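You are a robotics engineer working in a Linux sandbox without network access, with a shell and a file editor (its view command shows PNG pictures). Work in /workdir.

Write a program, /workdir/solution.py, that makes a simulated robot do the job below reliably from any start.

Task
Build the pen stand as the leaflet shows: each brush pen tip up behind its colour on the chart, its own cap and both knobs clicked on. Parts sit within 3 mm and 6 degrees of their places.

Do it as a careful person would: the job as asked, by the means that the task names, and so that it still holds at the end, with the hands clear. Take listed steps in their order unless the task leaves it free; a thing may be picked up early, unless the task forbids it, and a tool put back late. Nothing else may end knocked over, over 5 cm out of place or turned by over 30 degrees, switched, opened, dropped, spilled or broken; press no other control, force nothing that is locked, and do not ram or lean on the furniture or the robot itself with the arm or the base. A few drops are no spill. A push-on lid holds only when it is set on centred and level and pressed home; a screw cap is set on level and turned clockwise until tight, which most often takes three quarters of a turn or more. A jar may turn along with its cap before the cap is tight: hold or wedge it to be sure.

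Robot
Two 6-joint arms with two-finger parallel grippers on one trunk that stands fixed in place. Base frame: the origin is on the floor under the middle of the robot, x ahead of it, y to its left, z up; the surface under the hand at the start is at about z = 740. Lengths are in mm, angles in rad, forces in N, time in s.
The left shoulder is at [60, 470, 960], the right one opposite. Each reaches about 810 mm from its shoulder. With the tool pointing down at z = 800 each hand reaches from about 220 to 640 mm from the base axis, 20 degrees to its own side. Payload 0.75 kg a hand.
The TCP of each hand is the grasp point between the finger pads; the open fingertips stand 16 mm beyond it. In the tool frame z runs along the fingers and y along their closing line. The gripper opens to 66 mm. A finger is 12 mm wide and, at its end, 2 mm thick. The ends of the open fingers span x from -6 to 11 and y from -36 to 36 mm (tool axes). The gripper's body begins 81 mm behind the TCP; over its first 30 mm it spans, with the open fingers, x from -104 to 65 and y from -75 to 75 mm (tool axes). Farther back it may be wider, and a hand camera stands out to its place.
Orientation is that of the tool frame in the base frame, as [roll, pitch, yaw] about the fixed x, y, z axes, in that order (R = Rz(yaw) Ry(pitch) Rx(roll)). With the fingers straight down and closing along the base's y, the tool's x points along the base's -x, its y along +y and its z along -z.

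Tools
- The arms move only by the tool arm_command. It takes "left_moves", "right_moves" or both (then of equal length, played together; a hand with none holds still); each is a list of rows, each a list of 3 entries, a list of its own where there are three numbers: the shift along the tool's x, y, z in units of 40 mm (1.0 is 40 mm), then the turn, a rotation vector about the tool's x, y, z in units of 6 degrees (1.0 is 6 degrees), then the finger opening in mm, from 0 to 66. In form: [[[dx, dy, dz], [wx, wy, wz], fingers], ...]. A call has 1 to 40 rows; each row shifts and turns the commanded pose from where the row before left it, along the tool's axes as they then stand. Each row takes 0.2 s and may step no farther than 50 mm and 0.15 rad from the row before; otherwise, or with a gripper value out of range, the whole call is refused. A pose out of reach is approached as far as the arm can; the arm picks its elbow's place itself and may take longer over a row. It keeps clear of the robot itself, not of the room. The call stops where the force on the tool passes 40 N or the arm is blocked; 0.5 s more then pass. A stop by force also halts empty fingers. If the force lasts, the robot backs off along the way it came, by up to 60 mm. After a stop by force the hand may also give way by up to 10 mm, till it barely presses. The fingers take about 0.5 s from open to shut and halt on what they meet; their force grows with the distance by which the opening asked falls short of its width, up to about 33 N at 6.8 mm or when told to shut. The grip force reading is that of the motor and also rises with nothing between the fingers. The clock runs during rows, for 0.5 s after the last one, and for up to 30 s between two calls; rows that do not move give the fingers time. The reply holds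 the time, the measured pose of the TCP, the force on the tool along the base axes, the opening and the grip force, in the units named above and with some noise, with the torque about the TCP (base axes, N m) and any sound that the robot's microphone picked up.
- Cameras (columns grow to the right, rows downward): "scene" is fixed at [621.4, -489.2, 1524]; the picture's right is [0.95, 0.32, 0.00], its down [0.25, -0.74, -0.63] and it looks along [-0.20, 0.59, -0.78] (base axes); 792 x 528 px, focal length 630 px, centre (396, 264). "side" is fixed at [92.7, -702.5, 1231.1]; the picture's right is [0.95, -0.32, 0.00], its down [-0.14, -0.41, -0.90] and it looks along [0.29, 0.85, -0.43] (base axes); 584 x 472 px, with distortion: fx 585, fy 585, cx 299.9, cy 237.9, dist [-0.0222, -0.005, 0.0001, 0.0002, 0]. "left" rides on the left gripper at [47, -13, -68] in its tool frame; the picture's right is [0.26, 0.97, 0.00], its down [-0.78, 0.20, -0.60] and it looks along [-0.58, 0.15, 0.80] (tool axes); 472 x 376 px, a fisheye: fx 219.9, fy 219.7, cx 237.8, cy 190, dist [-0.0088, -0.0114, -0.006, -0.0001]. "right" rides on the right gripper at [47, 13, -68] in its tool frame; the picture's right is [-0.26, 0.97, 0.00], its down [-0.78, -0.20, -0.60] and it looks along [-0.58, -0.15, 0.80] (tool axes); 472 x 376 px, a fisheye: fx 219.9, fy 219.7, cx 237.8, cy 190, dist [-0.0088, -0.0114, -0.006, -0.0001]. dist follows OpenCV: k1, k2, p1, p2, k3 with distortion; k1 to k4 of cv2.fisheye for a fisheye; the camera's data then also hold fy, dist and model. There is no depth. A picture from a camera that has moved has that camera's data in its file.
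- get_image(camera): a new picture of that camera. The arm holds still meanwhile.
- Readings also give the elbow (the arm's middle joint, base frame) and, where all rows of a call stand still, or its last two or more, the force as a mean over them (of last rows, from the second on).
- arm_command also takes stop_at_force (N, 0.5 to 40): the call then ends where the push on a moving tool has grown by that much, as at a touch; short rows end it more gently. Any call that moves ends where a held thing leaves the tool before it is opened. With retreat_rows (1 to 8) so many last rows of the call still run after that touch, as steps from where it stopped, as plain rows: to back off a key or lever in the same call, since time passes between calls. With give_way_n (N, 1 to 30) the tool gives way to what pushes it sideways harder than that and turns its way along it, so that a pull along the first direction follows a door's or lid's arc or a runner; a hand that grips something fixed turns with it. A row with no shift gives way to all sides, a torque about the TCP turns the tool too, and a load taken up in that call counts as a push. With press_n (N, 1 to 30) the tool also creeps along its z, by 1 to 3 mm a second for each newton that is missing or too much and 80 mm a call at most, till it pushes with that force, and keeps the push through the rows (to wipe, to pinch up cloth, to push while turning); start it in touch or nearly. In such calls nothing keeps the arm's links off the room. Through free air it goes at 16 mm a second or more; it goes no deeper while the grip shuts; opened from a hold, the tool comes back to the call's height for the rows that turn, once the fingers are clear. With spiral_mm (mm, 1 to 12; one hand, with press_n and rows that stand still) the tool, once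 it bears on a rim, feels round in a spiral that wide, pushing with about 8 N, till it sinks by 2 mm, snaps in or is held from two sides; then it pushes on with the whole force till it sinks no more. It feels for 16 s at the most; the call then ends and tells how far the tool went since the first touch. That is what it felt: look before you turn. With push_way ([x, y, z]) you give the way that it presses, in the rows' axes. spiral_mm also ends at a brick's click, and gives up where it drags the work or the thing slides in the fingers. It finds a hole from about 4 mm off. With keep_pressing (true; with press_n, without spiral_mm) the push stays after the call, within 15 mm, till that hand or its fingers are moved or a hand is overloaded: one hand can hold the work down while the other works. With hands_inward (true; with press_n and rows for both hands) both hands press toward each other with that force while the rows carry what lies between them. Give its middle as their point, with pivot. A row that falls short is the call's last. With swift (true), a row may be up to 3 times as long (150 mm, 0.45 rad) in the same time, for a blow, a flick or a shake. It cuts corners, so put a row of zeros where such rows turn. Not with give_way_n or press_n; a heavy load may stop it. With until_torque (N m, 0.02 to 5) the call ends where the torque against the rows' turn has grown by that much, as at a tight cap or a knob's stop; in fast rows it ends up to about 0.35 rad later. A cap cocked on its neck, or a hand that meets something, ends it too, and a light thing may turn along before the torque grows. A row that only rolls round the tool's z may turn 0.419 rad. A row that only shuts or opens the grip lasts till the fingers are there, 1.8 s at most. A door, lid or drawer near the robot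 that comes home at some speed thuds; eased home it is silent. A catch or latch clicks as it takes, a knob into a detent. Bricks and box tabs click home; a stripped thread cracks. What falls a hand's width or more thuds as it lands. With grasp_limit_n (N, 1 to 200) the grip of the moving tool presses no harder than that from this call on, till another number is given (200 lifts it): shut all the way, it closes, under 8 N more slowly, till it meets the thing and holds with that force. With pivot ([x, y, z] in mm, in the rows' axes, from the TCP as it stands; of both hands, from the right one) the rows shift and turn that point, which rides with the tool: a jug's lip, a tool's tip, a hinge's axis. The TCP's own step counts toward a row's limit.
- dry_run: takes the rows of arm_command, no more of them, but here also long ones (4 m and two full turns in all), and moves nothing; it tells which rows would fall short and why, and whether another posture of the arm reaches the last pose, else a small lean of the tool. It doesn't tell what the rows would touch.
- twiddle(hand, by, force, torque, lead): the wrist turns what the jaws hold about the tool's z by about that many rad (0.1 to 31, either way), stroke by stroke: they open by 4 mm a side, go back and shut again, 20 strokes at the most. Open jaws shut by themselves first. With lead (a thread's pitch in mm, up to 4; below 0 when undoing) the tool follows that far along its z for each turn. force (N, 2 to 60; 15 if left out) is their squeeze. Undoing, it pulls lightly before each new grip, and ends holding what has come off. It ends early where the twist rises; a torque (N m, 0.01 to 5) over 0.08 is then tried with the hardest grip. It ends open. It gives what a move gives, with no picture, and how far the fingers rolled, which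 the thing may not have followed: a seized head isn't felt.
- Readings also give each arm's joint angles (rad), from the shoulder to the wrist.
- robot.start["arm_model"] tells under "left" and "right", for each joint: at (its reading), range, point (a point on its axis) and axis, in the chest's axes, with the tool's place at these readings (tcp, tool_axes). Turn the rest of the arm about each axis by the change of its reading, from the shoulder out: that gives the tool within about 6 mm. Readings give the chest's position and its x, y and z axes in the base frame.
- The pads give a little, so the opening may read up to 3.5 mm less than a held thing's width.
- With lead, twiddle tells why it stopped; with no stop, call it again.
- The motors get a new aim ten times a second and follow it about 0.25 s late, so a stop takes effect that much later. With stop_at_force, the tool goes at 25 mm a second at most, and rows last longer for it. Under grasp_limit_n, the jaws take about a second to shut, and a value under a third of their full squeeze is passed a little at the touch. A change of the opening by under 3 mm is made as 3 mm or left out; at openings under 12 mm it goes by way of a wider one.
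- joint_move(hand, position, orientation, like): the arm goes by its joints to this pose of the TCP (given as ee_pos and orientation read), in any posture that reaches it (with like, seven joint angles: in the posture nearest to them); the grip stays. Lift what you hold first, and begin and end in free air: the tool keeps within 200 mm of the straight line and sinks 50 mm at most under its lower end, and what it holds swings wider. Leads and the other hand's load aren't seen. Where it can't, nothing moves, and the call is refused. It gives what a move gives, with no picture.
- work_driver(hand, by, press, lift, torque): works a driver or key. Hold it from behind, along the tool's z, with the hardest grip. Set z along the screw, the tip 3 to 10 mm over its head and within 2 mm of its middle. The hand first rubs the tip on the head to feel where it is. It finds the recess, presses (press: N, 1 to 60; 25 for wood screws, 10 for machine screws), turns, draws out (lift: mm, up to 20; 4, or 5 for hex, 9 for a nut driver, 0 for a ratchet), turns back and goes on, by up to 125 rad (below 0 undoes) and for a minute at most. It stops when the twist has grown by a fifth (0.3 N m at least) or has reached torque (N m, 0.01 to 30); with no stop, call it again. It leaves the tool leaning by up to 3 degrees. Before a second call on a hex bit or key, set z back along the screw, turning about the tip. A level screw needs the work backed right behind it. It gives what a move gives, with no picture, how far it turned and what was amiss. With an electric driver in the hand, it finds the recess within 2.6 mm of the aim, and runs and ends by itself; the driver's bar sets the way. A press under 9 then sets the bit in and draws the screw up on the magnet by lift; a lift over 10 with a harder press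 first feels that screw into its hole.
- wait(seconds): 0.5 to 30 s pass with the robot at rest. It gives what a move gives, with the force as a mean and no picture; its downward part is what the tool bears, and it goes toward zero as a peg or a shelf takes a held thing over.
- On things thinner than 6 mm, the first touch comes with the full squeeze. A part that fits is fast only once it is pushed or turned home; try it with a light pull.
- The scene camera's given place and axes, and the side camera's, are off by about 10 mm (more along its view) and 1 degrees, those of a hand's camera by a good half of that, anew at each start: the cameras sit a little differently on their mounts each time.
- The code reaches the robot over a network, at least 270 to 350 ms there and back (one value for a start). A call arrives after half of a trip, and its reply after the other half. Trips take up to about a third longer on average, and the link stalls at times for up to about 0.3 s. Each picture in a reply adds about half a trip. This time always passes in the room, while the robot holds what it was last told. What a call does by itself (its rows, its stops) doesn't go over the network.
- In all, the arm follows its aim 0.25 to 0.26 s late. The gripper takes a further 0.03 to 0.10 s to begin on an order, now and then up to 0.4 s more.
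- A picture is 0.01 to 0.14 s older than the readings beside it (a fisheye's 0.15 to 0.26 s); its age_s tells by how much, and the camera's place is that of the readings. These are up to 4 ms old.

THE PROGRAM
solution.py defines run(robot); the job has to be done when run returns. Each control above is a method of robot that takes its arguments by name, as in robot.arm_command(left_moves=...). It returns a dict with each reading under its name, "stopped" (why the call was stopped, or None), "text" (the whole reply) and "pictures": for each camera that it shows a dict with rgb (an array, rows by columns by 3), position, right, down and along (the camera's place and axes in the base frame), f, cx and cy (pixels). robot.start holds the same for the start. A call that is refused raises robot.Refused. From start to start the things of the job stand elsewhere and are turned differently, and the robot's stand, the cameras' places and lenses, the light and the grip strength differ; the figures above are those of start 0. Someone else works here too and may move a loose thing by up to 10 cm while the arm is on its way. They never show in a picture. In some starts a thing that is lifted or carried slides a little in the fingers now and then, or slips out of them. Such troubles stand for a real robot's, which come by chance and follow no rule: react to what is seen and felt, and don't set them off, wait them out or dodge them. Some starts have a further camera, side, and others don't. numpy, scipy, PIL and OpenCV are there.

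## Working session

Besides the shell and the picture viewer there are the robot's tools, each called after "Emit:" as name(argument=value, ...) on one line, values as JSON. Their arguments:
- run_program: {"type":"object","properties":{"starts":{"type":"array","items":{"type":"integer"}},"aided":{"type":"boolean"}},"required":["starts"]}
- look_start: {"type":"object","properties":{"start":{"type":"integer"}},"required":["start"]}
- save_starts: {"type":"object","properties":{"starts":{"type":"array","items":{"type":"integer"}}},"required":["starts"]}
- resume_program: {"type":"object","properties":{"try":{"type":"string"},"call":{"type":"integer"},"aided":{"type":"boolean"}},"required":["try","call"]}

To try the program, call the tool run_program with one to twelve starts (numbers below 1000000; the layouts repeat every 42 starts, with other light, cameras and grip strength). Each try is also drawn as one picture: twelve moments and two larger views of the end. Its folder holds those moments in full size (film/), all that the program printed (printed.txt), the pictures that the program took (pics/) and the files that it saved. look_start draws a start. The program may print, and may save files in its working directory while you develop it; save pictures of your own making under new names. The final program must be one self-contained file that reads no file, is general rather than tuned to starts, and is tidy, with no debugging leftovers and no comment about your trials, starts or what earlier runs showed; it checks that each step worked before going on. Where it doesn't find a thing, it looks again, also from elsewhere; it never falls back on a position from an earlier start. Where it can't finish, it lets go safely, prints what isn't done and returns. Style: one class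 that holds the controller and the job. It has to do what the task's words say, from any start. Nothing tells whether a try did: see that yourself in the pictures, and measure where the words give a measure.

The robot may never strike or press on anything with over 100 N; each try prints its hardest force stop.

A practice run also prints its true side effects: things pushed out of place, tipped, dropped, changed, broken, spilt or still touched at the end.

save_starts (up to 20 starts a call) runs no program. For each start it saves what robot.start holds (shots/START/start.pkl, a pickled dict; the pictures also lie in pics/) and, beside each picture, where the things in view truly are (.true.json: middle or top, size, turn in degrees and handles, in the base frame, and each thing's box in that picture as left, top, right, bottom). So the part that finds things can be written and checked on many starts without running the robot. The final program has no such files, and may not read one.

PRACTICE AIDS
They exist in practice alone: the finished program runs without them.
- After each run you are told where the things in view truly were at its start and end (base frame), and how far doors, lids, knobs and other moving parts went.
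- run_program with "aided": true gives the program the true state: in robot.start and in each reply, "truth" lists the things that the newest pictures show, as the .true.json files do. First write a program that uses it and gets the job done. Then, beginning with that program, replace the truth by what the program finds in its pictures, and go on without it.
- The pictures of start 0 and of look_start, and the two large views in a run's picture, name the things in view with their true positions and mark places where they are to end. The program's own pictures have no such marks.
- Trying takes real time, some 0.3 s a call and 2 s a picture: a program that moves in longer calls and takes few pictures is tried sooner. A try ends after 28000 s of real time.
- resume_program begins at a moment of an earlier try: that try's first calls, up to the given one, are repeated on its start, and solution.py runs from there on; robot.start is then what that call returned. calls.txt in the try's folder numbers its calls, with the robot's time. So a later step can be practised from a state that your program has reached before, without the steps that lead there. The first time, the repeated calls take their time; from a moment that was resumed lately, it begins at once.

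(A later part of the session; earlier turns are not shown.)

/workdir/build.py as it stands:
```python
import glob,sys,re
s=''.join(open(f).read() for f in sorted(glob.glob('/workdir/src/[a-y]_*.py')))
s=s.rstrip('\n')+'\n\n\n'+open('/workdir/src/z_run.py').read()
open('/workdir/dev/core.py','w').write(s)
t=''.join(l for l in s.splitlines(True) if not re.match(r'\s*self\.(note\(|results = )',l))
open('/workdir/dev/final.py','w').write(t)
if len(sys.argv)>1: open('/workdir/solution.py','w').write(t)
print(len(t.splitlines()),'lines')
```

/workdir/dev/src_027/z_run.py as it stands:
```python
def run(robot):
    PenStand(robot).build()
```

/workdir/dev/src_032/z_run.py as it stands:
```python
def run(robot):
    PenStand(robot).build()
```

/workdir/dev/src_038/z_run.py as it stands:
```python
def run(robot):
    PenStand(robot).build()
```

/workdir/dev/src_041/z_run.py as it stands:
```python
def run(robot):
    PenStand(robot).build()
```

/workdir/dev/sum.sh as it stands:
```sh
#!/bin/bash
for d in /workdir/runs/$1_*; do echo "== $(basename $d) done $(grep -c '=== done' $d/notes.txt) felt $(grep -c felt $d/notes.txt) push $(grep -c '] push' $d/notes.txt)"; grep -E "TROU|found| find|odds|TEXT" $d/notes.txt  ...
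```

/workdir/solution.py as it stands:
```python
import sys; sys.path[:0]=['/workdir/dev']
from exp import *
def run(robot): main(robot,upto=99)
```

Emit:
run_program(starts=[33,51,45,43,44,46,47,48], aided=true)

```text
start 33: the program ran to its end; ended at 1420 s after 712 calls; force stops 0; side effects: none; picture: runs/042_start33/film.png
truly, at the start (base frame, mm): pen stand foot middle [404.0, -11.0, 752.0], turned -89.0 degrees; pillar middle [658.0, -211.0, 776.0], turned 51.0 degrees; pillar middle [518.0, -2.0, 776.0], turned -139.0 degrees; pen deck middle [320.0, -161.0, 756.0], turned -91.0 degrees; colour chart middle [503.0, 156.0, 765.0], turned -90.0 degrees; red brush pen middle [268.0, 130.0, 759.0], turned -93.0 degrees; orange brush pen middle [273.0, 238.0, 759.0], turned -93.0 degrees; yellow brush pen middle [264.0, 57.0, 759.0], turned -93.0 degrees; green brush pen middle [271.0, 202.0, 759.0], turned -93.0 degrees; blue brush pen middle [275.0, 273.0, 759.0], turned -93.0 degrees; purple brush pen middle [266.0, 93.0, 759.0], turned -93.0 degrees; pink brush pen middle [269.0, 165.0, 759.0], turned -93.0 degrees; pillar knob middle [396.0, -287.0, 765.0], turned -71.0 degrees; pillar knob middle [415.0, -344.0, 765.0], turned -71.0 degrees; red brush pen cap middle [233.0, -170.0, 768.0], turned -88.0 degrees; orange brush pen cap middle [237.0, -290.0, 768.0], turned -88.0 degrees
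truly, at the end (base frame, mm): pen stand foot middle [404.0, -11.0, 752.0], turned -88.0 degrees; pillar middle [416.0, -140.0, 787.0], turned 104.0 degrees; pillar middle [407.0, 119.0, 787.0], turned -77.0 degrees; pen deck middle [411.0, -11.0, 808.0], turned -88.0 degrees; colour chart middle [378.0, -11.0, 770.0], turned -88.0 degrees; red brush pen middle [409.0, 85.0, 818.0], turned 174.0 degrees; orange brush pen middle [410.0, 53.0, 818.0], turned -82.0 degrees; yellow brush pen middle [411.0, 21.0, 818.0], turned -69.0 degrees; green brush pen middle [411.0, -11.0, 818.0], turned -96.0 degrees; blue brush pen middle [413.0, -42.0, 818.0], turned -76.0 degrees; purple brush pen middle [414.0, -75.0, 818.0], turned -93.0 degrees; pink brush pen middle [415.0, -107.0, 818.0], turned -77.0 degrees; pillar knob middle [407.0, 119.0, 821.0], turned 50.0 degrees; pillar knob middle [416.0, -140.0, 821.0], turned -33.0 degrees; red brush pen cap middle [409.0, 85.0, 878.0], turned 155.0 degrees; orange brush pen cap middle [410.0, 53.0, 878.0], turned -175.0 degrees
The pen stand is built.
calls 712 real 1951 robot 1628 cpu 183 MB 414

start 51: the program ran to its end; ended at 1456 s after 694 calls; force stops 0; side effects: none; picture: runs/042_start51/film.png
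truly, at the start (base frame, mm): pen stand foot middle [513.0, -28.0, 752.0], turned -86.0 degrees; pillar middle [651.0, 16.0, 776.0], turned 105.0 degrees; pillar middle [539.0, -440.0, 749.0], turned 154.0 degrees; pen deck middle [407.0, -211.0, 756.0], turned -97.0 degrees; colour chart middle [622.0, 163.0, 765.0], turned -101.0 degrees; red brush pen middle [374.0, 139.0, 759.0], turned -96.0 degrees; orange brush pen middle [386.0, 247.0, 759.0], turned -96.0 degrees; yellow brush pen middle [367.0, 67.0, 759.0], turned -96.0 degrees; green brush pen middle [382.0, 211.0, 759.0], turned -96.0 degrees; blue brush pen middle [389.0, 282.0, 759.0], turned -96.0 degrees; purple brush pen middle [371.0, 102.0, 759.0], turned -96.0 degrees; pink brush pen middle [378.0, 174.0, 759.0], turned -96.0 degrees; pillar knob middle [526.0, -280.0, 765.0], turned -118.0 degrees; pillar knob middle [497.0, -333.0, 765.0], turned -118.0 degrees; red brush pen cap middle [304.0, -160.0, 768.0], turned -95.0 degrees; orange brush pen cap middle [276.0, -271.0, 758.0], turned -77.0 degrees
truly, at the end (base frame, mm): pen stand foot middle [513.0, -29.0, 752.0], turned -86.0 degrees; pillar middle [511.0, 101.0, 787.0], turned 56.0 degrees; pillar middle [531.0, -158.0, 787.0], turned -143.0 degrees; pen deck middle [520.0, -29.0, 808.0], turned 94.0 degrees; colour chart middle [487.0, -31.0, 770.0], turned -86.0 degrees; red brush pen middle [513.0, 67.0, 818.0], turned 176.0 degrees; orange brush pen middle [516.0, 36.0, 818.0], turned -93.0 degrees; yellow brush pen middle [518.0, 4.0, 818.0], turned -85.0 degrees; green brush pen middle [521.0, -29.0, 818.0], turned -99.0 degrees; blue brush pen middle [523.0, -60.0, 818.0], turned -108.0 degrees; purple brush pen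 middle [526.0, -92.0, 818.0], turned -121.0 degrees; pink brush pen middle [528.0, -124.0, 818.0], turned 0.0 degrees; pillar knob middle [511.0, 101.0, 821.0], turned -159.0 degrees; pillar knob middle [531.0, -158.0, 821.0], turned -159.0 degrees; red brush pen cap middle [513.0, 67.0, 878.0], turned -19.0 degrees; orange brush pen cap middle [516.0, 36.0, 878.0], turned -146.0 degrees
85 the right hand does not get to the pillar
92 the right hand does not get to the pillar
The pen stand is built.
calls 694 real 1984 robot 1585 cpu 268 MB 495

start 45: the program ran to its end; ended at 1468 s after 730 calls; force stops 0; side effects: none; picture: runs/042_start45/film.png
truly, at the start (base frame, mm): pen stand foot middle [506.0, 37.0, 752.0], turned 88.0 degrees; pillar middle [407.0, -459.0, 776.0], turned 147.0 degrees; pillar middle [480.0, -313.0, 776.0], turned 28.0 degrees; pen deck middle [416.0, -286.0, 756.0], turned -82.0 degrees; colour chart middle [601.0, 168.0, 765.0], turned -85.0 degrees; red brush pen middle [357.0, 60.0, 759.0], turned -90.0 degrees; orange brush pen middle [357.0, 168.0, 759.0], turned -90.0 degrees; yellow brush pen middle [357.0, -13.0, 759.0], turned -90.0 degrees; green brush pen middle [357.0, 132.0, 759.0], turned -90.0 degrees; blue brush pen middle [357.0, 203.0, 759.0], turned -90.0 degrees; purple brush pen middle [357.0, 23.0, 759.0], turned -90.0 degrees; pink brush pen middle [357.0, 95.0, 759.0], turned -90.0 degrees; pillar knob middle [533.0, -327.0, 765.0], turned -60.0 degrees; pillar knob middle [563.0, -379.0, 765.0], turned -60.0 degrees; red brush pen cap middle [318.0, -230.0, 768.0], turned -84.0 degrees; orange brush pen cap middle [331.0, -349.0, 768.0], turned -84.0 degrees
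truly, at the end (base frame, mm): pen stand foot middle [505.0, 36.0, 752.0], turned 88.0 degrees; pillar middle [493.0, -94.0, 787.0], turned -80.0 degrees; pillar middle [501.0, 166.0, 787.0], turned 161.0 degrees; pen deck middle [497.0, 36.0, 808.0], turned 88.0 degrees; colour chart middle [531.0, 35.0, 770.0], turned 88.0 degrees; red brush pen middle [494.0, -60.0, 818.0], turned -117.0 degrees; orange brush pen middle [495.0, -28.0, 818.0], turned -115.0 degrees; yellow brush pen middle [496.0, 4.0, 818.0], turned -82.0 degrees; green brush pen middle [497.0, 36.0, 819.0], turned -117.0 degrees; blue brush pen middle [499.0, 69.0, 819.0], turned -59.0 degrees; purple brush pen middle [499.0, 100.0, 819.0], turned -62.0 degrees; pink brush pen middle [500.0, 132.0, 818.0], turned -81.0 degrees; pillar knob middle [501.0, 166.0, 821.0], turned 36.0 degrees; pillar knob middle [493.0, -94.0, 821.0], turned 43.0 degrees; red brush pen cap middle [494.0, -60.0, 878.0], turned -3.0 degrees; orange brush pen cap middle [495.0, -28.0, 878.0], turned -129.0 degrees
The pen stand is built.
calls 730 real 1921 robot 1580 cpu 211 MB 431

start 43: the program ran to its end; ended at 1414 s after 728 calls; force stops 0; side effects: none; picture: runs/042_start43/film.png
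truly, at the start (base frame, mm): pen stand foot middle [455.0, 17.0, 752.0], turned -92.0 degrees; pillar middle [442.0, -174.0, 776.0], turned -119.0 degrees; pillar middle [395.0, -393.0, 776.0], turned -136.0 degrees; pen deck middle [357.0, -190.0, 756.0], turned -90.0 degrees; colour chart middle [580.0, 125.0, 765.0], turned -88.0 degrees; red brush pen middle [309.0, 178.0, 759.0], turned -106.0 degrees; orange brush pen middle [338.0, 281.0, 759.0], turned -106.0 degrees; yellow brush pen middle [289.0, 107.0, 759.0], turned -106.0 degrees; green brush pen middle [328.0, 247.0, 759.0], turned -106.0 degrees; blue brush pen middle [348.0, 315.0, 759.0], turned -106.0 degrees; purple brush pen middle [298.0, 142.0, 759.0], turned -106.0 degrees; pink brush pen middle [318.0, 211.0, 759.0], turned -106.0 degrees; pillar knob middle [507.0, -259.0, 765.0], turned -95.0 degrees; pillar knob middle [502.0, -319.0, 765.0], turned -95.0 degrees; red brush pen cap middle [279.0, -197.0, 768.0], turned -100.0 degrees; orange brush pen cap middle [258.0, -315.0, 768.0], turned -100.0 degrees
truly, at the end (base frame, mm): pen stand foot middle [456.0, 18.0, 752.0], turned -92.0 degrees; pillar middle [468.0, 147.0, 787.0], turned -35.0 degrees; pillar middle [460.0, -113.0, 787.0], turned -35.0 degrees; pen deck middle [464.0, 17.0, 808.0], turned 88.0 degrees; colour chart middle [430.0, 18.0, 770.0], turned -92.0 degrees; red brush pen middle [467.0, 113.0, 818.0], turned -80.0 degrees; orange brush pen middle [466.0, 81.0, 818.0], turned -76.0 degrees; yellow brush pen middle [465.0, 49.0, 818.0], turned -72.0 degrees; green brush pen middle [464.0, 17.0, 818.0], turned -80.0 degrees; blue brush pen middle [463.0, -15.0, 818.0], turned -80.0 degrees; purple brush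 pen middle [463.0, -46.0, 818.0], turned -78.0 degrees; pink brush pen middle [461.0, -79.0, 818.0], turned -102.0 degrees; pillar knob middle [468.0, 147.0, 821.0], turned -38.0 degrees; pillar knob middle [460.0, -113.0, 821.0], turned -71.0 degrees; red brush pen cap middle [467.0, 113.0, 878.0], turned -14.0 degrees; orange brush pen cap middle [466.0, 81.0, 878.0], turned 169.0 degrees
115 the pillar slid in the fingers
560 the yellow cap is not where it should be
The pen stand is built.
calls 728 real 1899 robot 1592 cpu 208 MB 412

start 44: the program ran to its end; ended at 1279 s after 669 calls; force stops 0; side effects: none; picture: runs/042_start44/film.png
truly, at the start (base frame, mm): pen stand foot middle [478.0, 84.0, 752.0], turned -91.0 degrees; pillar middle [556.0, 73.0, 776.0], turned 114.0 degrees; pillar middle [574.0, -270.0, 776.0], turned 28.0 degrees; pen deck middle [380.0, -149.0, 756.0], turned -84.0 degrees; colour chart middle [555.0, 265.0, 765.0], turned -90.0 degrees; red brush pen middle [321.0, 223.0, 759.0], turned -105.0 degrees; orange brush pen middle [348.0, 327.0, 759.0], turned -105.0 degrees; yellow brush pen middle [303.0, 152.0, 759.0], turned -105.0 degrees; green brush pen middle [339.0, 292.0, 759.0], turned -105.0 degrees; blue brush pen middle [357.0, 361.0, 759.0], turned -105.0 degrees; purple brush pen middle [312.0, 187.0, 759.0], turned -105.0 degrees; pink brush pen middle [330.0, 256.0, 759.0], turned -105.0 degrees; pillar knob middle [461.0, -145.0, 765.0], turned -79.0 degrees; pillar knob middle [472.0, -204.0, 765.0], turned -79.0 degrees; red brush pen cap middle [294.0, -107.0, 768.0], turned -90.0 degrees; orange brush pen cap middle [293.0, -227.0, 768.0], turned -90.0 degrees
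truly, at the end (base frame, mm): pen stand foot middle [478.0, 84.0, 752.0], turned -91.0 degrees; pillar middle [487.0, 214.0, 787.0], turned 56.0 degrees; pillar middle [484.0, -46.0, 787.0], turned 121.0 degrees; pen deck middle [485.0, 84.0, 808.0], turned -91.0 degrees; colour chart middle [452.0, 85.0, 770.0], turned -91.0 degrees; red brush pen middle [487.0, 179.0, 818.0], turned -80.0 degrees; orange brush pen middle [486.0, 148.0, 818.0], turned -65.0 degrees; yellow brush pen middle [486.0, 116.0, 818.0], turned -79.0 degrees; green brush pen middle [485.0, 84.0, 818.0], turned -84.0 degrees; blue brush pen middle [485.0, 52.0, 818.0], turned -79.0 degrees; purple brush pen middle [485.0, 20.0, 818.0], turned -100.0 degrees; pink brush pen middle [484.0, -12.0, 818.0], turned -102.0 degrees; pillar knob middle [487.0, 214.0, 821.0], turned -117.0 degrees; pillar knob middle [484.0, -46.0, 821.0], turned -109.0 degrees; red brush pen cap middle [487.0, 179.0, 878.0], turned -60.0 degrees; orange brush pen cap middle [486.0, 148.0, 878.0], turned -105.0 degrees
224 the chart slid in the fingers
The pen stand is built.
calls 669 real 1820 robot 1532 cpu 163 MB 405

start 46: the program ran to its end; ended at 1329 s after 675 calls; force stops 0; side effects: none; picture: runs/042_start46/film.png
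truly, at the start (base frame, mm): pen stand foot middle [469.0, -38.0, 752.0], turned -86.0 degrees; pillar middle [249.0, -345.0, 776.0], turned -110.0 degrees; pillar middle [397.0, -320.0, 776.0], turned -118.0 degrees; pen deck middle [354.0, -135.0, 756.0], turned -93.0 degrees; colour chart middle [574.0, 144.0, 765.0], turned -90.0 degrees; red brush pen middle [324.0, 131.0, 759.0], turned -80.0 degrees; orange brush pen middle [305.0, 237.0, 759.0], turned -80.0 degrees; yellow brush pen middle [337.0, 59.0, 759.0], turned -80.0 degrees; green brush pen middle [311.0, 202.0, 759.0], turned -80.0 degrees; blue brush pen middle [299.0, 272.0, 759.0], turned -80.0 degrees; purple brush pen middle [331.0, 94.0, 759.0], turned -80.0 degrees; pink brush pen middle [318.0, 165.0, 759.0], turned -80.0 degrees; pillar knob middle [452.0, -249.0, 765.0], turned -88.0 degrees; pillar knob middle [454.0, -309.0, 765.0], turned -88.0 degrees; red brush pen cap middle [268.0, -92.0, 768.0], turned -90.0 degrees; orange brush pen cap middle [254.0, -205.0, 758.0], turned 40.0 degrees
truly, at the end (base frame, mm): pen stand foot middle [469.0, -38.0, 752.0], turned -86.0 degrees; pillar middle [486.0, -168.0, 787.0], turned 15.0 degrees; pillar middle [468.0, 92.0, 787.0], turned -7.0 degrees; pen deck middle [477.0, -39.0, 808.0], turned -86.0 degrees; colour chart middle [443.0, -40.0, 770.0], turned -86.0 degrees; red brush pen middle [471.0, 58.0, 818.0], turned -97.0 degrees; orange brush pen middle [473.0, 26.0, 818.0], turned -95.0 degrees; yellow brush pen middle [475.0, -6.0, 818.0], turned -97.0 degrees; green brush pen middle [477.0, -38.0, 819.0], turned -96.0 degrees; blue brush pen middle [479.0, -70.0, 818.0], turned -116.0 degrees; purple brush pen middle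 [482.0, -102.0, 818.0], turned -109.0 degrees; pink brush pen middle [484.0, -134.0, 818.0], turned -21.0 degrees; pillar knob middle [468.0, 92.0, 821.0], turned -160.0 degrees; pillar knob middle [486.0, -168.0, 821.0], turned -75.0 degrees; red brush pen cap middle [471.0, 58.0, 878.0], turned -26.0 degrees; orange brush pen cap middle [473.0, 26.0, 878.0], turned 169.0 degrees
The pen stand is built.
calls 675 real 1886 robot 1521 cpu 236 MB 432

start 47: the program ran to its end; ended at 1177 s after 642 calls; force stops 0; side effects: none; picture: runs/042_start47/film.png
truly, at the start (base frame, mm): pen stand foot middle [511.0, 113.0, 752.0], turned -87.0 degrees; pillar middle [490.0, -76.0, 776.0], turned -40.0 degrees; pillar middle [358.0, -279.0, 776.0], turned -30.0 degrees; pen deck middle [413.0, -107.0, 756.0], turned -89.0 degrees; colour chart middle [608.0, 264.0, 765.0], turned -90.0 degrees; red brush pen middle [347.0, 228.0, 759.0], turned -88.0 degrees; orange brush pen middle [344.0, 336.0, 759.0], turned -88.0 degrees; yellow brush pen middle [350.0, 155.0, 759.0], turned -88.0 degrees; green brush pen middle [345.0, 300.0, 759.0], turned -88.0 degrees; blue brush pen middle [343.0, 371.0, 759.0], turned -88.0 degrees; purple brush pen middle [349.0, 191.0, 759.0], turned -88.0 degrees; pink brush pen middle [346.0, 263.0, 759.0], turned -88.0 degrees; pillar knob middle [540.0, -183.0, 765.0], turned -69.0 degrees; pillar knob middle [562.0, -239.0, 765.0], turned -69.0 degrees; red brush pen cap middle [321.0, 10.0, 768.0], turned -88.0 degrees; orange brush pen cap middle [324.0, -110.0, 768.0], turned -88.0 degrees
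truly, at the end (base frame, mm): pen stand foot middle [511.0, 113.0, 752.0], turned -87.0 degrees; pillar middle [513.0, 244.0, 787.0], turned -77.0 degrees; pillar middle [525.0, -16.0, 787.0], turned -100.0 degrees; pen deck middle [518.0, 113.0, 808.0], turned -87.0 degrees; colour chart middle [485.0, 112.0, 770.0], turned -87.0 degrees; red brush pen middle [514.0, 210.0, 818.0], turned -76.0 degrees; orange brush pen middle [516.0, 178.0, 818.0], turned -62.0 degrees; yellow brush pen middle [517.0, 145.0, 818.0], turned -84.0 degrees; green brush pen middle [519.0, 113.0, 818.0], turned -84.0 degrees; blue brush pen middle [520.0, 82.0, 818.0], turned -82.0 degrees; purple brush pen middle [521.0, 50.0, 818.0], turned -98.0 degrees; pink brush pen middle [523.0, 17.0, 818.0], turned -99.0 degrees; pillar knob middle [513.0, 244.0, 821.0], turned -4.0 degrees; pillar knob middle [525.0, -16.0, 821.0], turned -1.0 degrees; red brush pen cap middle [514.0, 210.0, 878.0], turned -41.0 degrees; orange brush pen cap middle [516.0, 178.0, 878.0], turned -90.0 degrees
233 the chart slid in the fingers
The pen stand is built.
calls 642 real 1645 robot 1370 cpu 164 MB 410

start 48: the program ran to its end; ended at 1381 s after 702 calls; force stops 0; side effects: none; picture: runs/042_start48/film.png
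truly, at the start (base frame, mm): pen stand foot middle [517.0, -38.0, 752.0], turned -95.0 degrees; pillar middle [396.0, -317.0, 776.0], turned 65.0 degrees; pillar middle [297.0, -382.0, 776.0], turned 144.0 degrees; pen deck middle [411.0, -131.0, 756.0], turned -88.0 degrees; colour chart middle [615.0, 169.0, 765.0], turned -87.0 degrees; red brush pen middle [347.0, 156.0, 759.0], turned -84.0 degrees; orange brush pen middle [336.0, 264.0, 759.0], turned -84.0 degrees; yellow brush pen middle [354.0, 84.0, 759.0], turned -84.0 degrees; green brush pen middle [340.0, 228.0, 759.0], turned -84.0 degrees; blue brush pen middle [333.0, 298.0, 759.0], turned -84.0 degrees; purple brush pen middle [350.0, 119.0, 759.0], turned -84.0 degrees; pink brush pen middle [343.0, 191.0, 759.0], turned -84.0 degrees; pillar knob middle [569.0, -242.0, 765.0], turned -105.0 degrees; pillar knob middle [554.0, -300.0, 765.0], turned -105.0 degrees; red brush pen cap middle [303.0, -105.0, 768.0], turned -82.0 degrees; orange brush pen cap middle [320.0, -224.0, 768.0], turned -82.0 degrees
truly, at the end (base frame, mm): pen stand foot middle [517.0, -37.0, 752.0], turned -95.0 degrees; pillar middle [535.0, 92.0, 787.0], turned -38.0 degrees; pillar middle [514.0, -168.0, 787.0], turned 165.0 degrees; pen deck middle [525.0, -38.0, 808.0], turned -95.0 degrees; colour chart middle [491.0, -35.0, 770.0], turned -95.0 degrees; red brush pen middle [532.0, 58.0, 818.0], turned -86.0 degrees; orange brush pen middle [531.0, 26.0, 818.0], turned -106.0 degrees; yellow brush pen middle [528.0, -6.0, 818.0], turned -95.0 degrees; green brush pen middle [525.0, -38.0, 818.0], turned -104.0 degrees; blue brush pen middle [522.0, -70.0, 818.0], turned -120.0 degrees; purple brush pen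 middle [520.0, -102.0, 818.0], turned -125.0 degrees; pink brush pen middle [517.0, -134.0, 818.0], turned -15.0 degrees; pillar knob middle [535.0, 92.0, 821.0], turned -142.0 degrees; pillar knob middle [514.0, -168.0, 821.0], turned -92.0 degrees; red brush pen cap middle [532.0, 58.0, 878.0], turned -26.0 degrees; orange brush pen cap middle [531.0, 26.0, 878.0], turned -138.0 degrees
The pen stand is built.
calls 702 real 1892 robot 1574 cpu 199 MB 434
```

```bash
cd /workdir; ls runs/042_start33 runs/042_start33/film; python3 -c "
from PIL import Image
import glob
for f in sorted(glob.glob('runs/042_start33/film/*'))[-3:]+['runs/042_start33/film.png']: print(f,Image.open(f).size)"; dev/sum.sh 042 120 8; ls dev/*.py
```

```text
runs/042_start33:
calls.txt
film
film.png
log.pkl
look_0061.jpg
look_0065.jpg
look_0067.jpg
look_0069.jpg
look_0078.jpg
look_0080.jpg
look_0082.jpg
look_0089.jpg
look_0091.jpg
look_0098.jpg
look_0100.jpg
look_0102.jpg
look_0108.jpg
look_0110.jpg
look_0117.jpg
look_0122.jpg
look_0129.jpg
look_0131.jpg
look_0133.jpg
look_0141.jpg
look_0143.jpg
look_0145.jpg
look_0154.jpg
look_0156.jpg
look_0158.jpg
look_0165.jpg
look_0170.jpg
look_0174.jpg
look_0176.jpg
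look_0178.jpg
look_0188.jpg
look_0192.jpg
look_0196.jpg
look_0198.jpg
look_0200.jpg
look_0202.jpg
look_0214.jpg
look_0219.jpg
look_0223.jpg
look_0225.jpg
look_0227.jpg
look_0241.jpg
look_0246.jpg
look_0252.jpg
look_0254.jpg
look_0256.jpg
look_0258.jpg
look_0266.jpg
look_0268.jpg
look_0278.jpg
look_0281.jpg
look_0285.jpg
look_0289.jpg
look_0291.jpg
look_0293.jpg
look_0301.jpg
look_0313.jpg
look_0317.jpg
look_0322.jpg
look_0324.jpg
look_0326.jpg
look_0334.jpg
look_0347.jpg
look_0351.jpg
look_0358.jpg
look_0360.jpg
look_0362.jpg
look_0370.jpg
look_0381.jpg
look_0385.jpg
look_0390.jpg
look_0392.jpg
look_0394.jpg
look_0401.jpg
look_0413.jpg
look_0417.jpg
look_0424.jpg
look_0426.jpg
look_0428.jpg
look_0435.jpg
look_0452.jpg
look_0456.jpg
look_0461.jpg
look_0464.jpg
look_0466.jpg
look_0472.jpg
look_0482.jpg
look_0487.jpg
look_0492.jpg
look_0494.jpg
look_0496.jpg
look_0501.jpg
look_0514.jpg
look_0519.jpg
look_0523.jpg
look_0525.jpg
look_0527.jpg
look_0541.jpg
look_0545.jpg
look_0549.jpg
look_0551.jpg
look_0553.jpg
look_0569.jpg
look_0574.jpg
look_0578.jpg
look_0580.jpg
look_0582.jpg
look_0599.jpg
look_0604.jpg
look_0608.jpg
look_0610.jpg
look_0614.jpg
look_0628.jpg
look_0633.jpg
look_0637.jpg
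look_0639.jpg
look_0641.jpg
look_0654.jpg
look_0658.jpg
look_0663.jpg
look_0665.jpg
look_0667.jpg
look_0683.jpg
look_0687.jpg
look_0691.jpg
look_0693.jpg
look_0695.jpg
look_0711.jpg
notes.txt
pics
pics.bin
printed.txt
snaps.pkl
solution.py

runs/042_start33/film:
00_0s.png
01_33s.png
02_84s.png
03_143s.png
04_226s.png
05_313s.png
06_449s.png
07_626s.png
08_884s.png
09_1045s.png
10_1227s.png
11_1420s.png
runs/042_start33/film/09_1045s.png (640, 400)
runs/042_start33/film/10_1227s.png (640, 400)
runs/042_start33/film/11_1420s.png (640, 400)
runs/042_start33/film.png (1280, 1000)
== 042_start33 done 20 felt 4 push 0
[56] found
[600] odds 0.00
[608] odds 0.00
[612] odds 2.72
== 042_start43 done 20 felt 3 push 0
[56] found pink cap 1.02
[115] TROUBLE the pillar slid in the fingers
[553] odds 0.00
[560] TROUBLE the yellow cap is not where it should be
[568]  find yellow cap 3 0.98  up 0.00
[578] odds 0.86
[587] odds 0.86
[591] odds 2.40
== 042_start44 done 20 felt 0 push 1
[57] found
[224] TROUBLE the chart slid in the fingers
== 042_start45 done 20 felt 2 push 3
[56] found
[185]    TEXT ['stopped in row 4 (right hand): the held thing left the tool; the commanded pose is now the']
[580] odds -0.45
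[589] odds 0.45
[593] odds 2.64
== 042_start46 done 20 felt 0 push 0
[56] found
[518] odds -0.18
[528] odds -1.73
== 042_start47 done 20 felt 0 push 0
[57] found
[233] TROUBLE the chart slid in the fingers
[617] odds -1.0075563
== 042_start48 done 20 felt 3 push 0
[56] found
== 042_start51 done 20 felt 0 push 1
[56] found pink cap 1.09
[85] TROUBLE the right hand does not get to the pillar
[92] TROUBLE the right hand does not get to the pillar
[533] odds 1.02
dev/at.py
dev/bias.py
dev/calls.py
dev/cc.py
dev/core.py
dev/dbg.py
dev/ed.py
dev/ends.py
dev/exp.py
dev/exptest.py
dev/fdbg.py
dev/final.py
dev/findtest.py
dev/fit1.py
dev/fit2.py
dev/fit3.py
dev/fit4.py
dev/ft.py
dev/full.py
dev/ins.py
dev/jj.py
dev/kin.py
dev/looks.py
dev/margins.py
dev/moved.py
dev/off.py
dev/plantest.py
dev/plot.py
dev/post.py
dev/probe.py
dev/qq.py
dev/rep.py
dev/seatre.py
dev/see.py
dev/stiff.py
dev/stress.py
dev/tap.py
dev/tr.py
dev/zoom.py
```

```bash
cd /workdir; cat > dev/fin.py <<'E'
import sys,glob,cv2,numpy as np
ims=[]
for d in sorted(glob.glob(f'/workdir/runs/{sys.argv[1]}_*')):
    im=cv2.imread(d+'/film.png')[600:1000]
    a=cv2.resize(im[90:310,160:500],None,fx=1.1,fy=1.1,interpolation=cv2.INTER_CUBIC); b=cv2.resize(im[90:310,800:1140],None,fx=1.1,fy=1.1,interpolation=cv2.INTER_CUBIC)
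    x=np.hstack([a,b]); cv2.putText(x,d.split('_')[-1],(4,18),0,.6,(0,0,255),2); ims.append(x)
if len(ims)%2: ims.append(0*ims[0])
cv2.imwrite('/workdir/v/a.png',np.vstack([np.hstack(ims[i:i+2]) for i in range(0,len(ims),2)]))
E
python3 dev/fin.py 042
```

```text
(no output)
```

View /workdir/v/a.png

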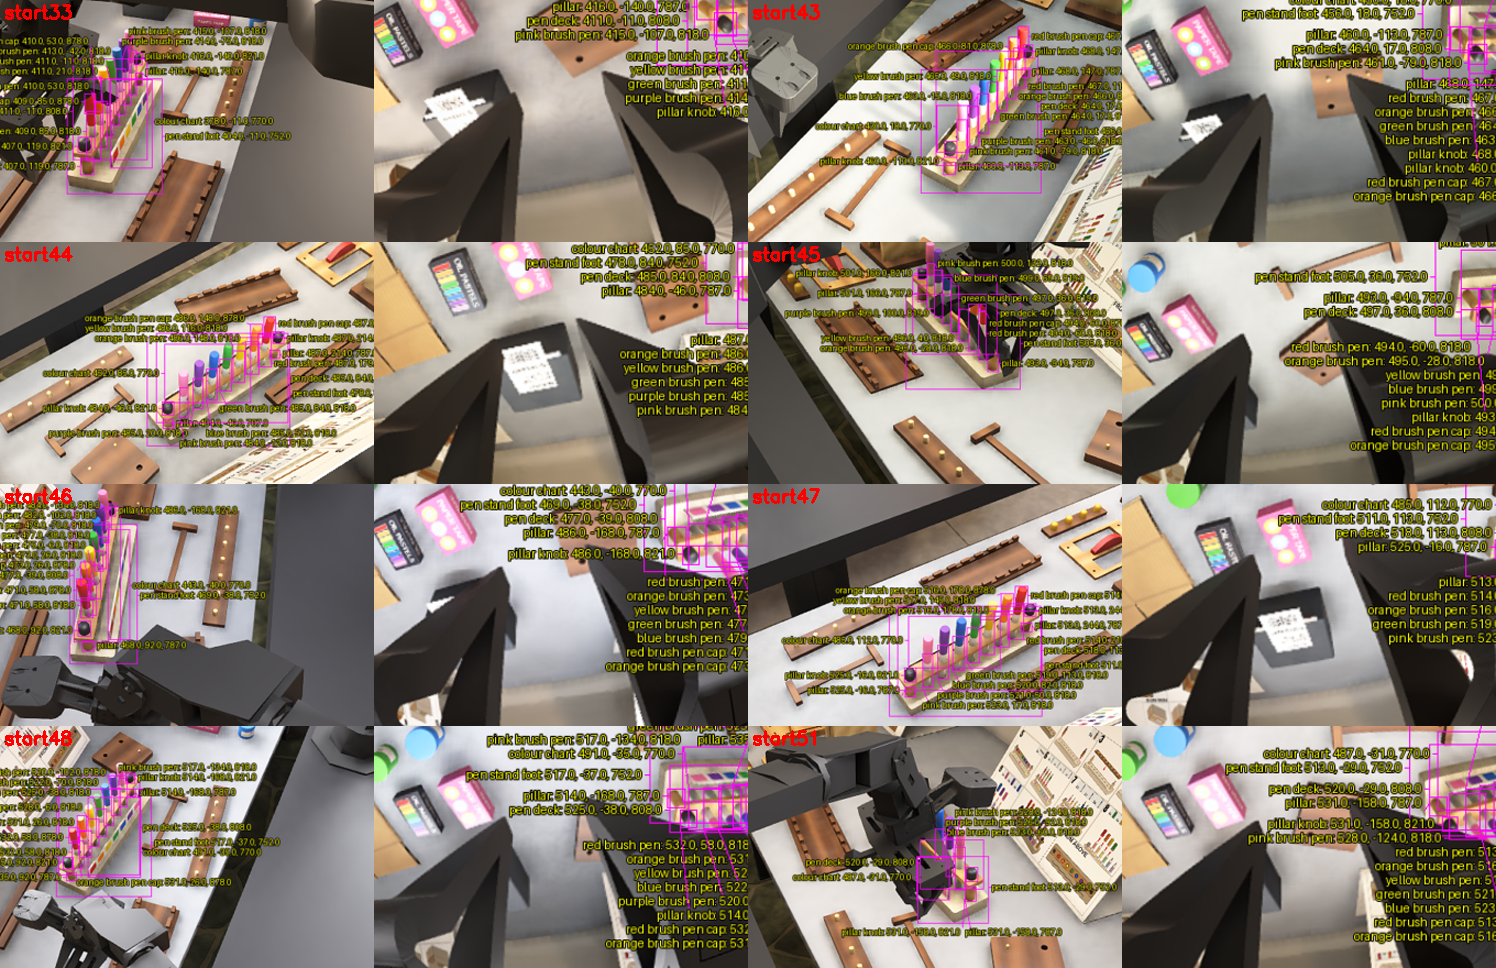

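```bash
cd /workdir; ls runs/042_start33/pics | tail -4; tail -5 runs/042_start33/calls.txt | cut -c1-250; cat > dev/fin.py <<'E'
import sys,glob,cv2,numpy as np
ims=[]
for d in sorted(glob.glob(f'/workdir/runs/{sys.argv[1]}_*')):
    im=cv2.imread(sorted(glob.glob(d+'/film/*.png'))[-1])
    a=cv2.resize(im[80:300,170:470],None,fx=1.25,fy=1.25,interpolation=cv2.INTER_CUBIC)
    b=cv2.imread(sorted(glob.glob(d+'/pics/*.png'),key=lambda f:int(f.split('/')[-1].split('_')[0]))[-1])[0:275,50:425]
    x=np.hstack([a,b]); cv2.putText(x,d.split('_')[-1],(4,18),0,.6,(0,0,255),2); ims.append(x)
if len(ims)%2: ims.append(0*ims[0])
cv2.imwrite('/workdir/v/a.png',np.vstack([np.hstack(ims[i:i+2]) for i in range(0,len(ims),2)]))
E
python3 dev/fin.py 042
```

```text
749_right.json
749_right.png
765_right.json
765_right.png
708 1411.4 s arm_command
709 1413.2 s arm_command
710 1415.7 s arm_command
711 1416.2 s get_image
712 1419.4 s arm_command
```

View /workdir/v/a.png

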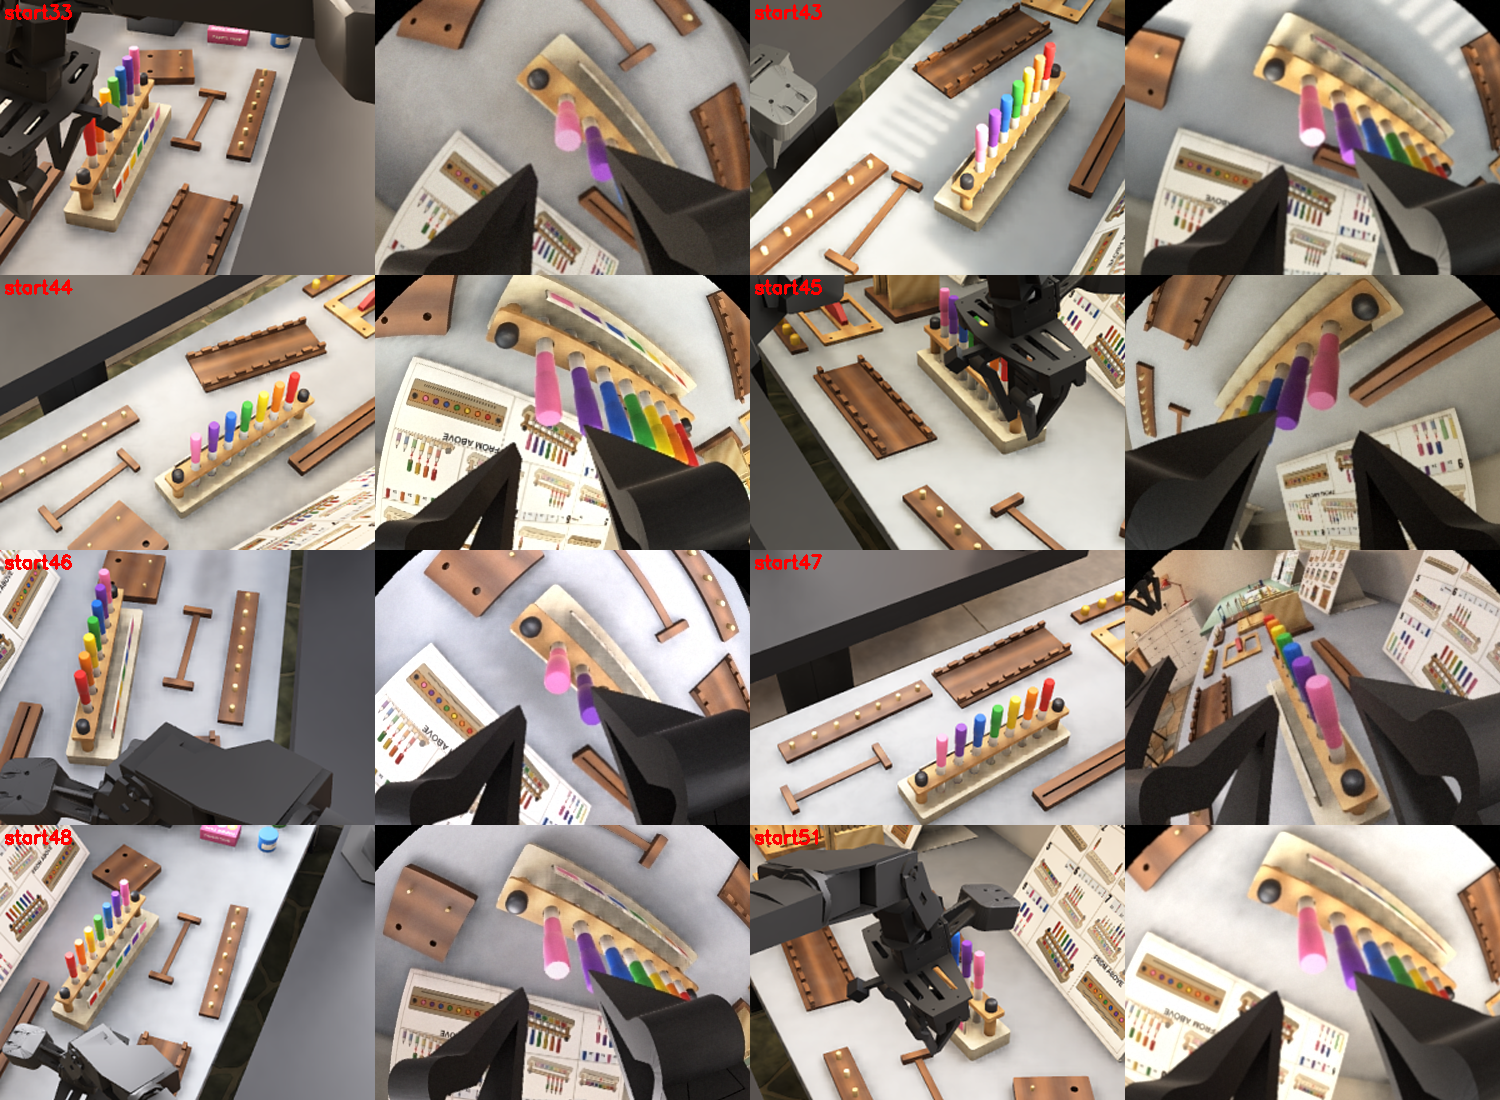

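```bash
cd /workdir; cp -r src dev/src_042; python3 build.py 1; grep -n -E "note|results = r|/workdir|open\(" solution.py; python3 -c "import solution"
```

```text
2247 lines
```

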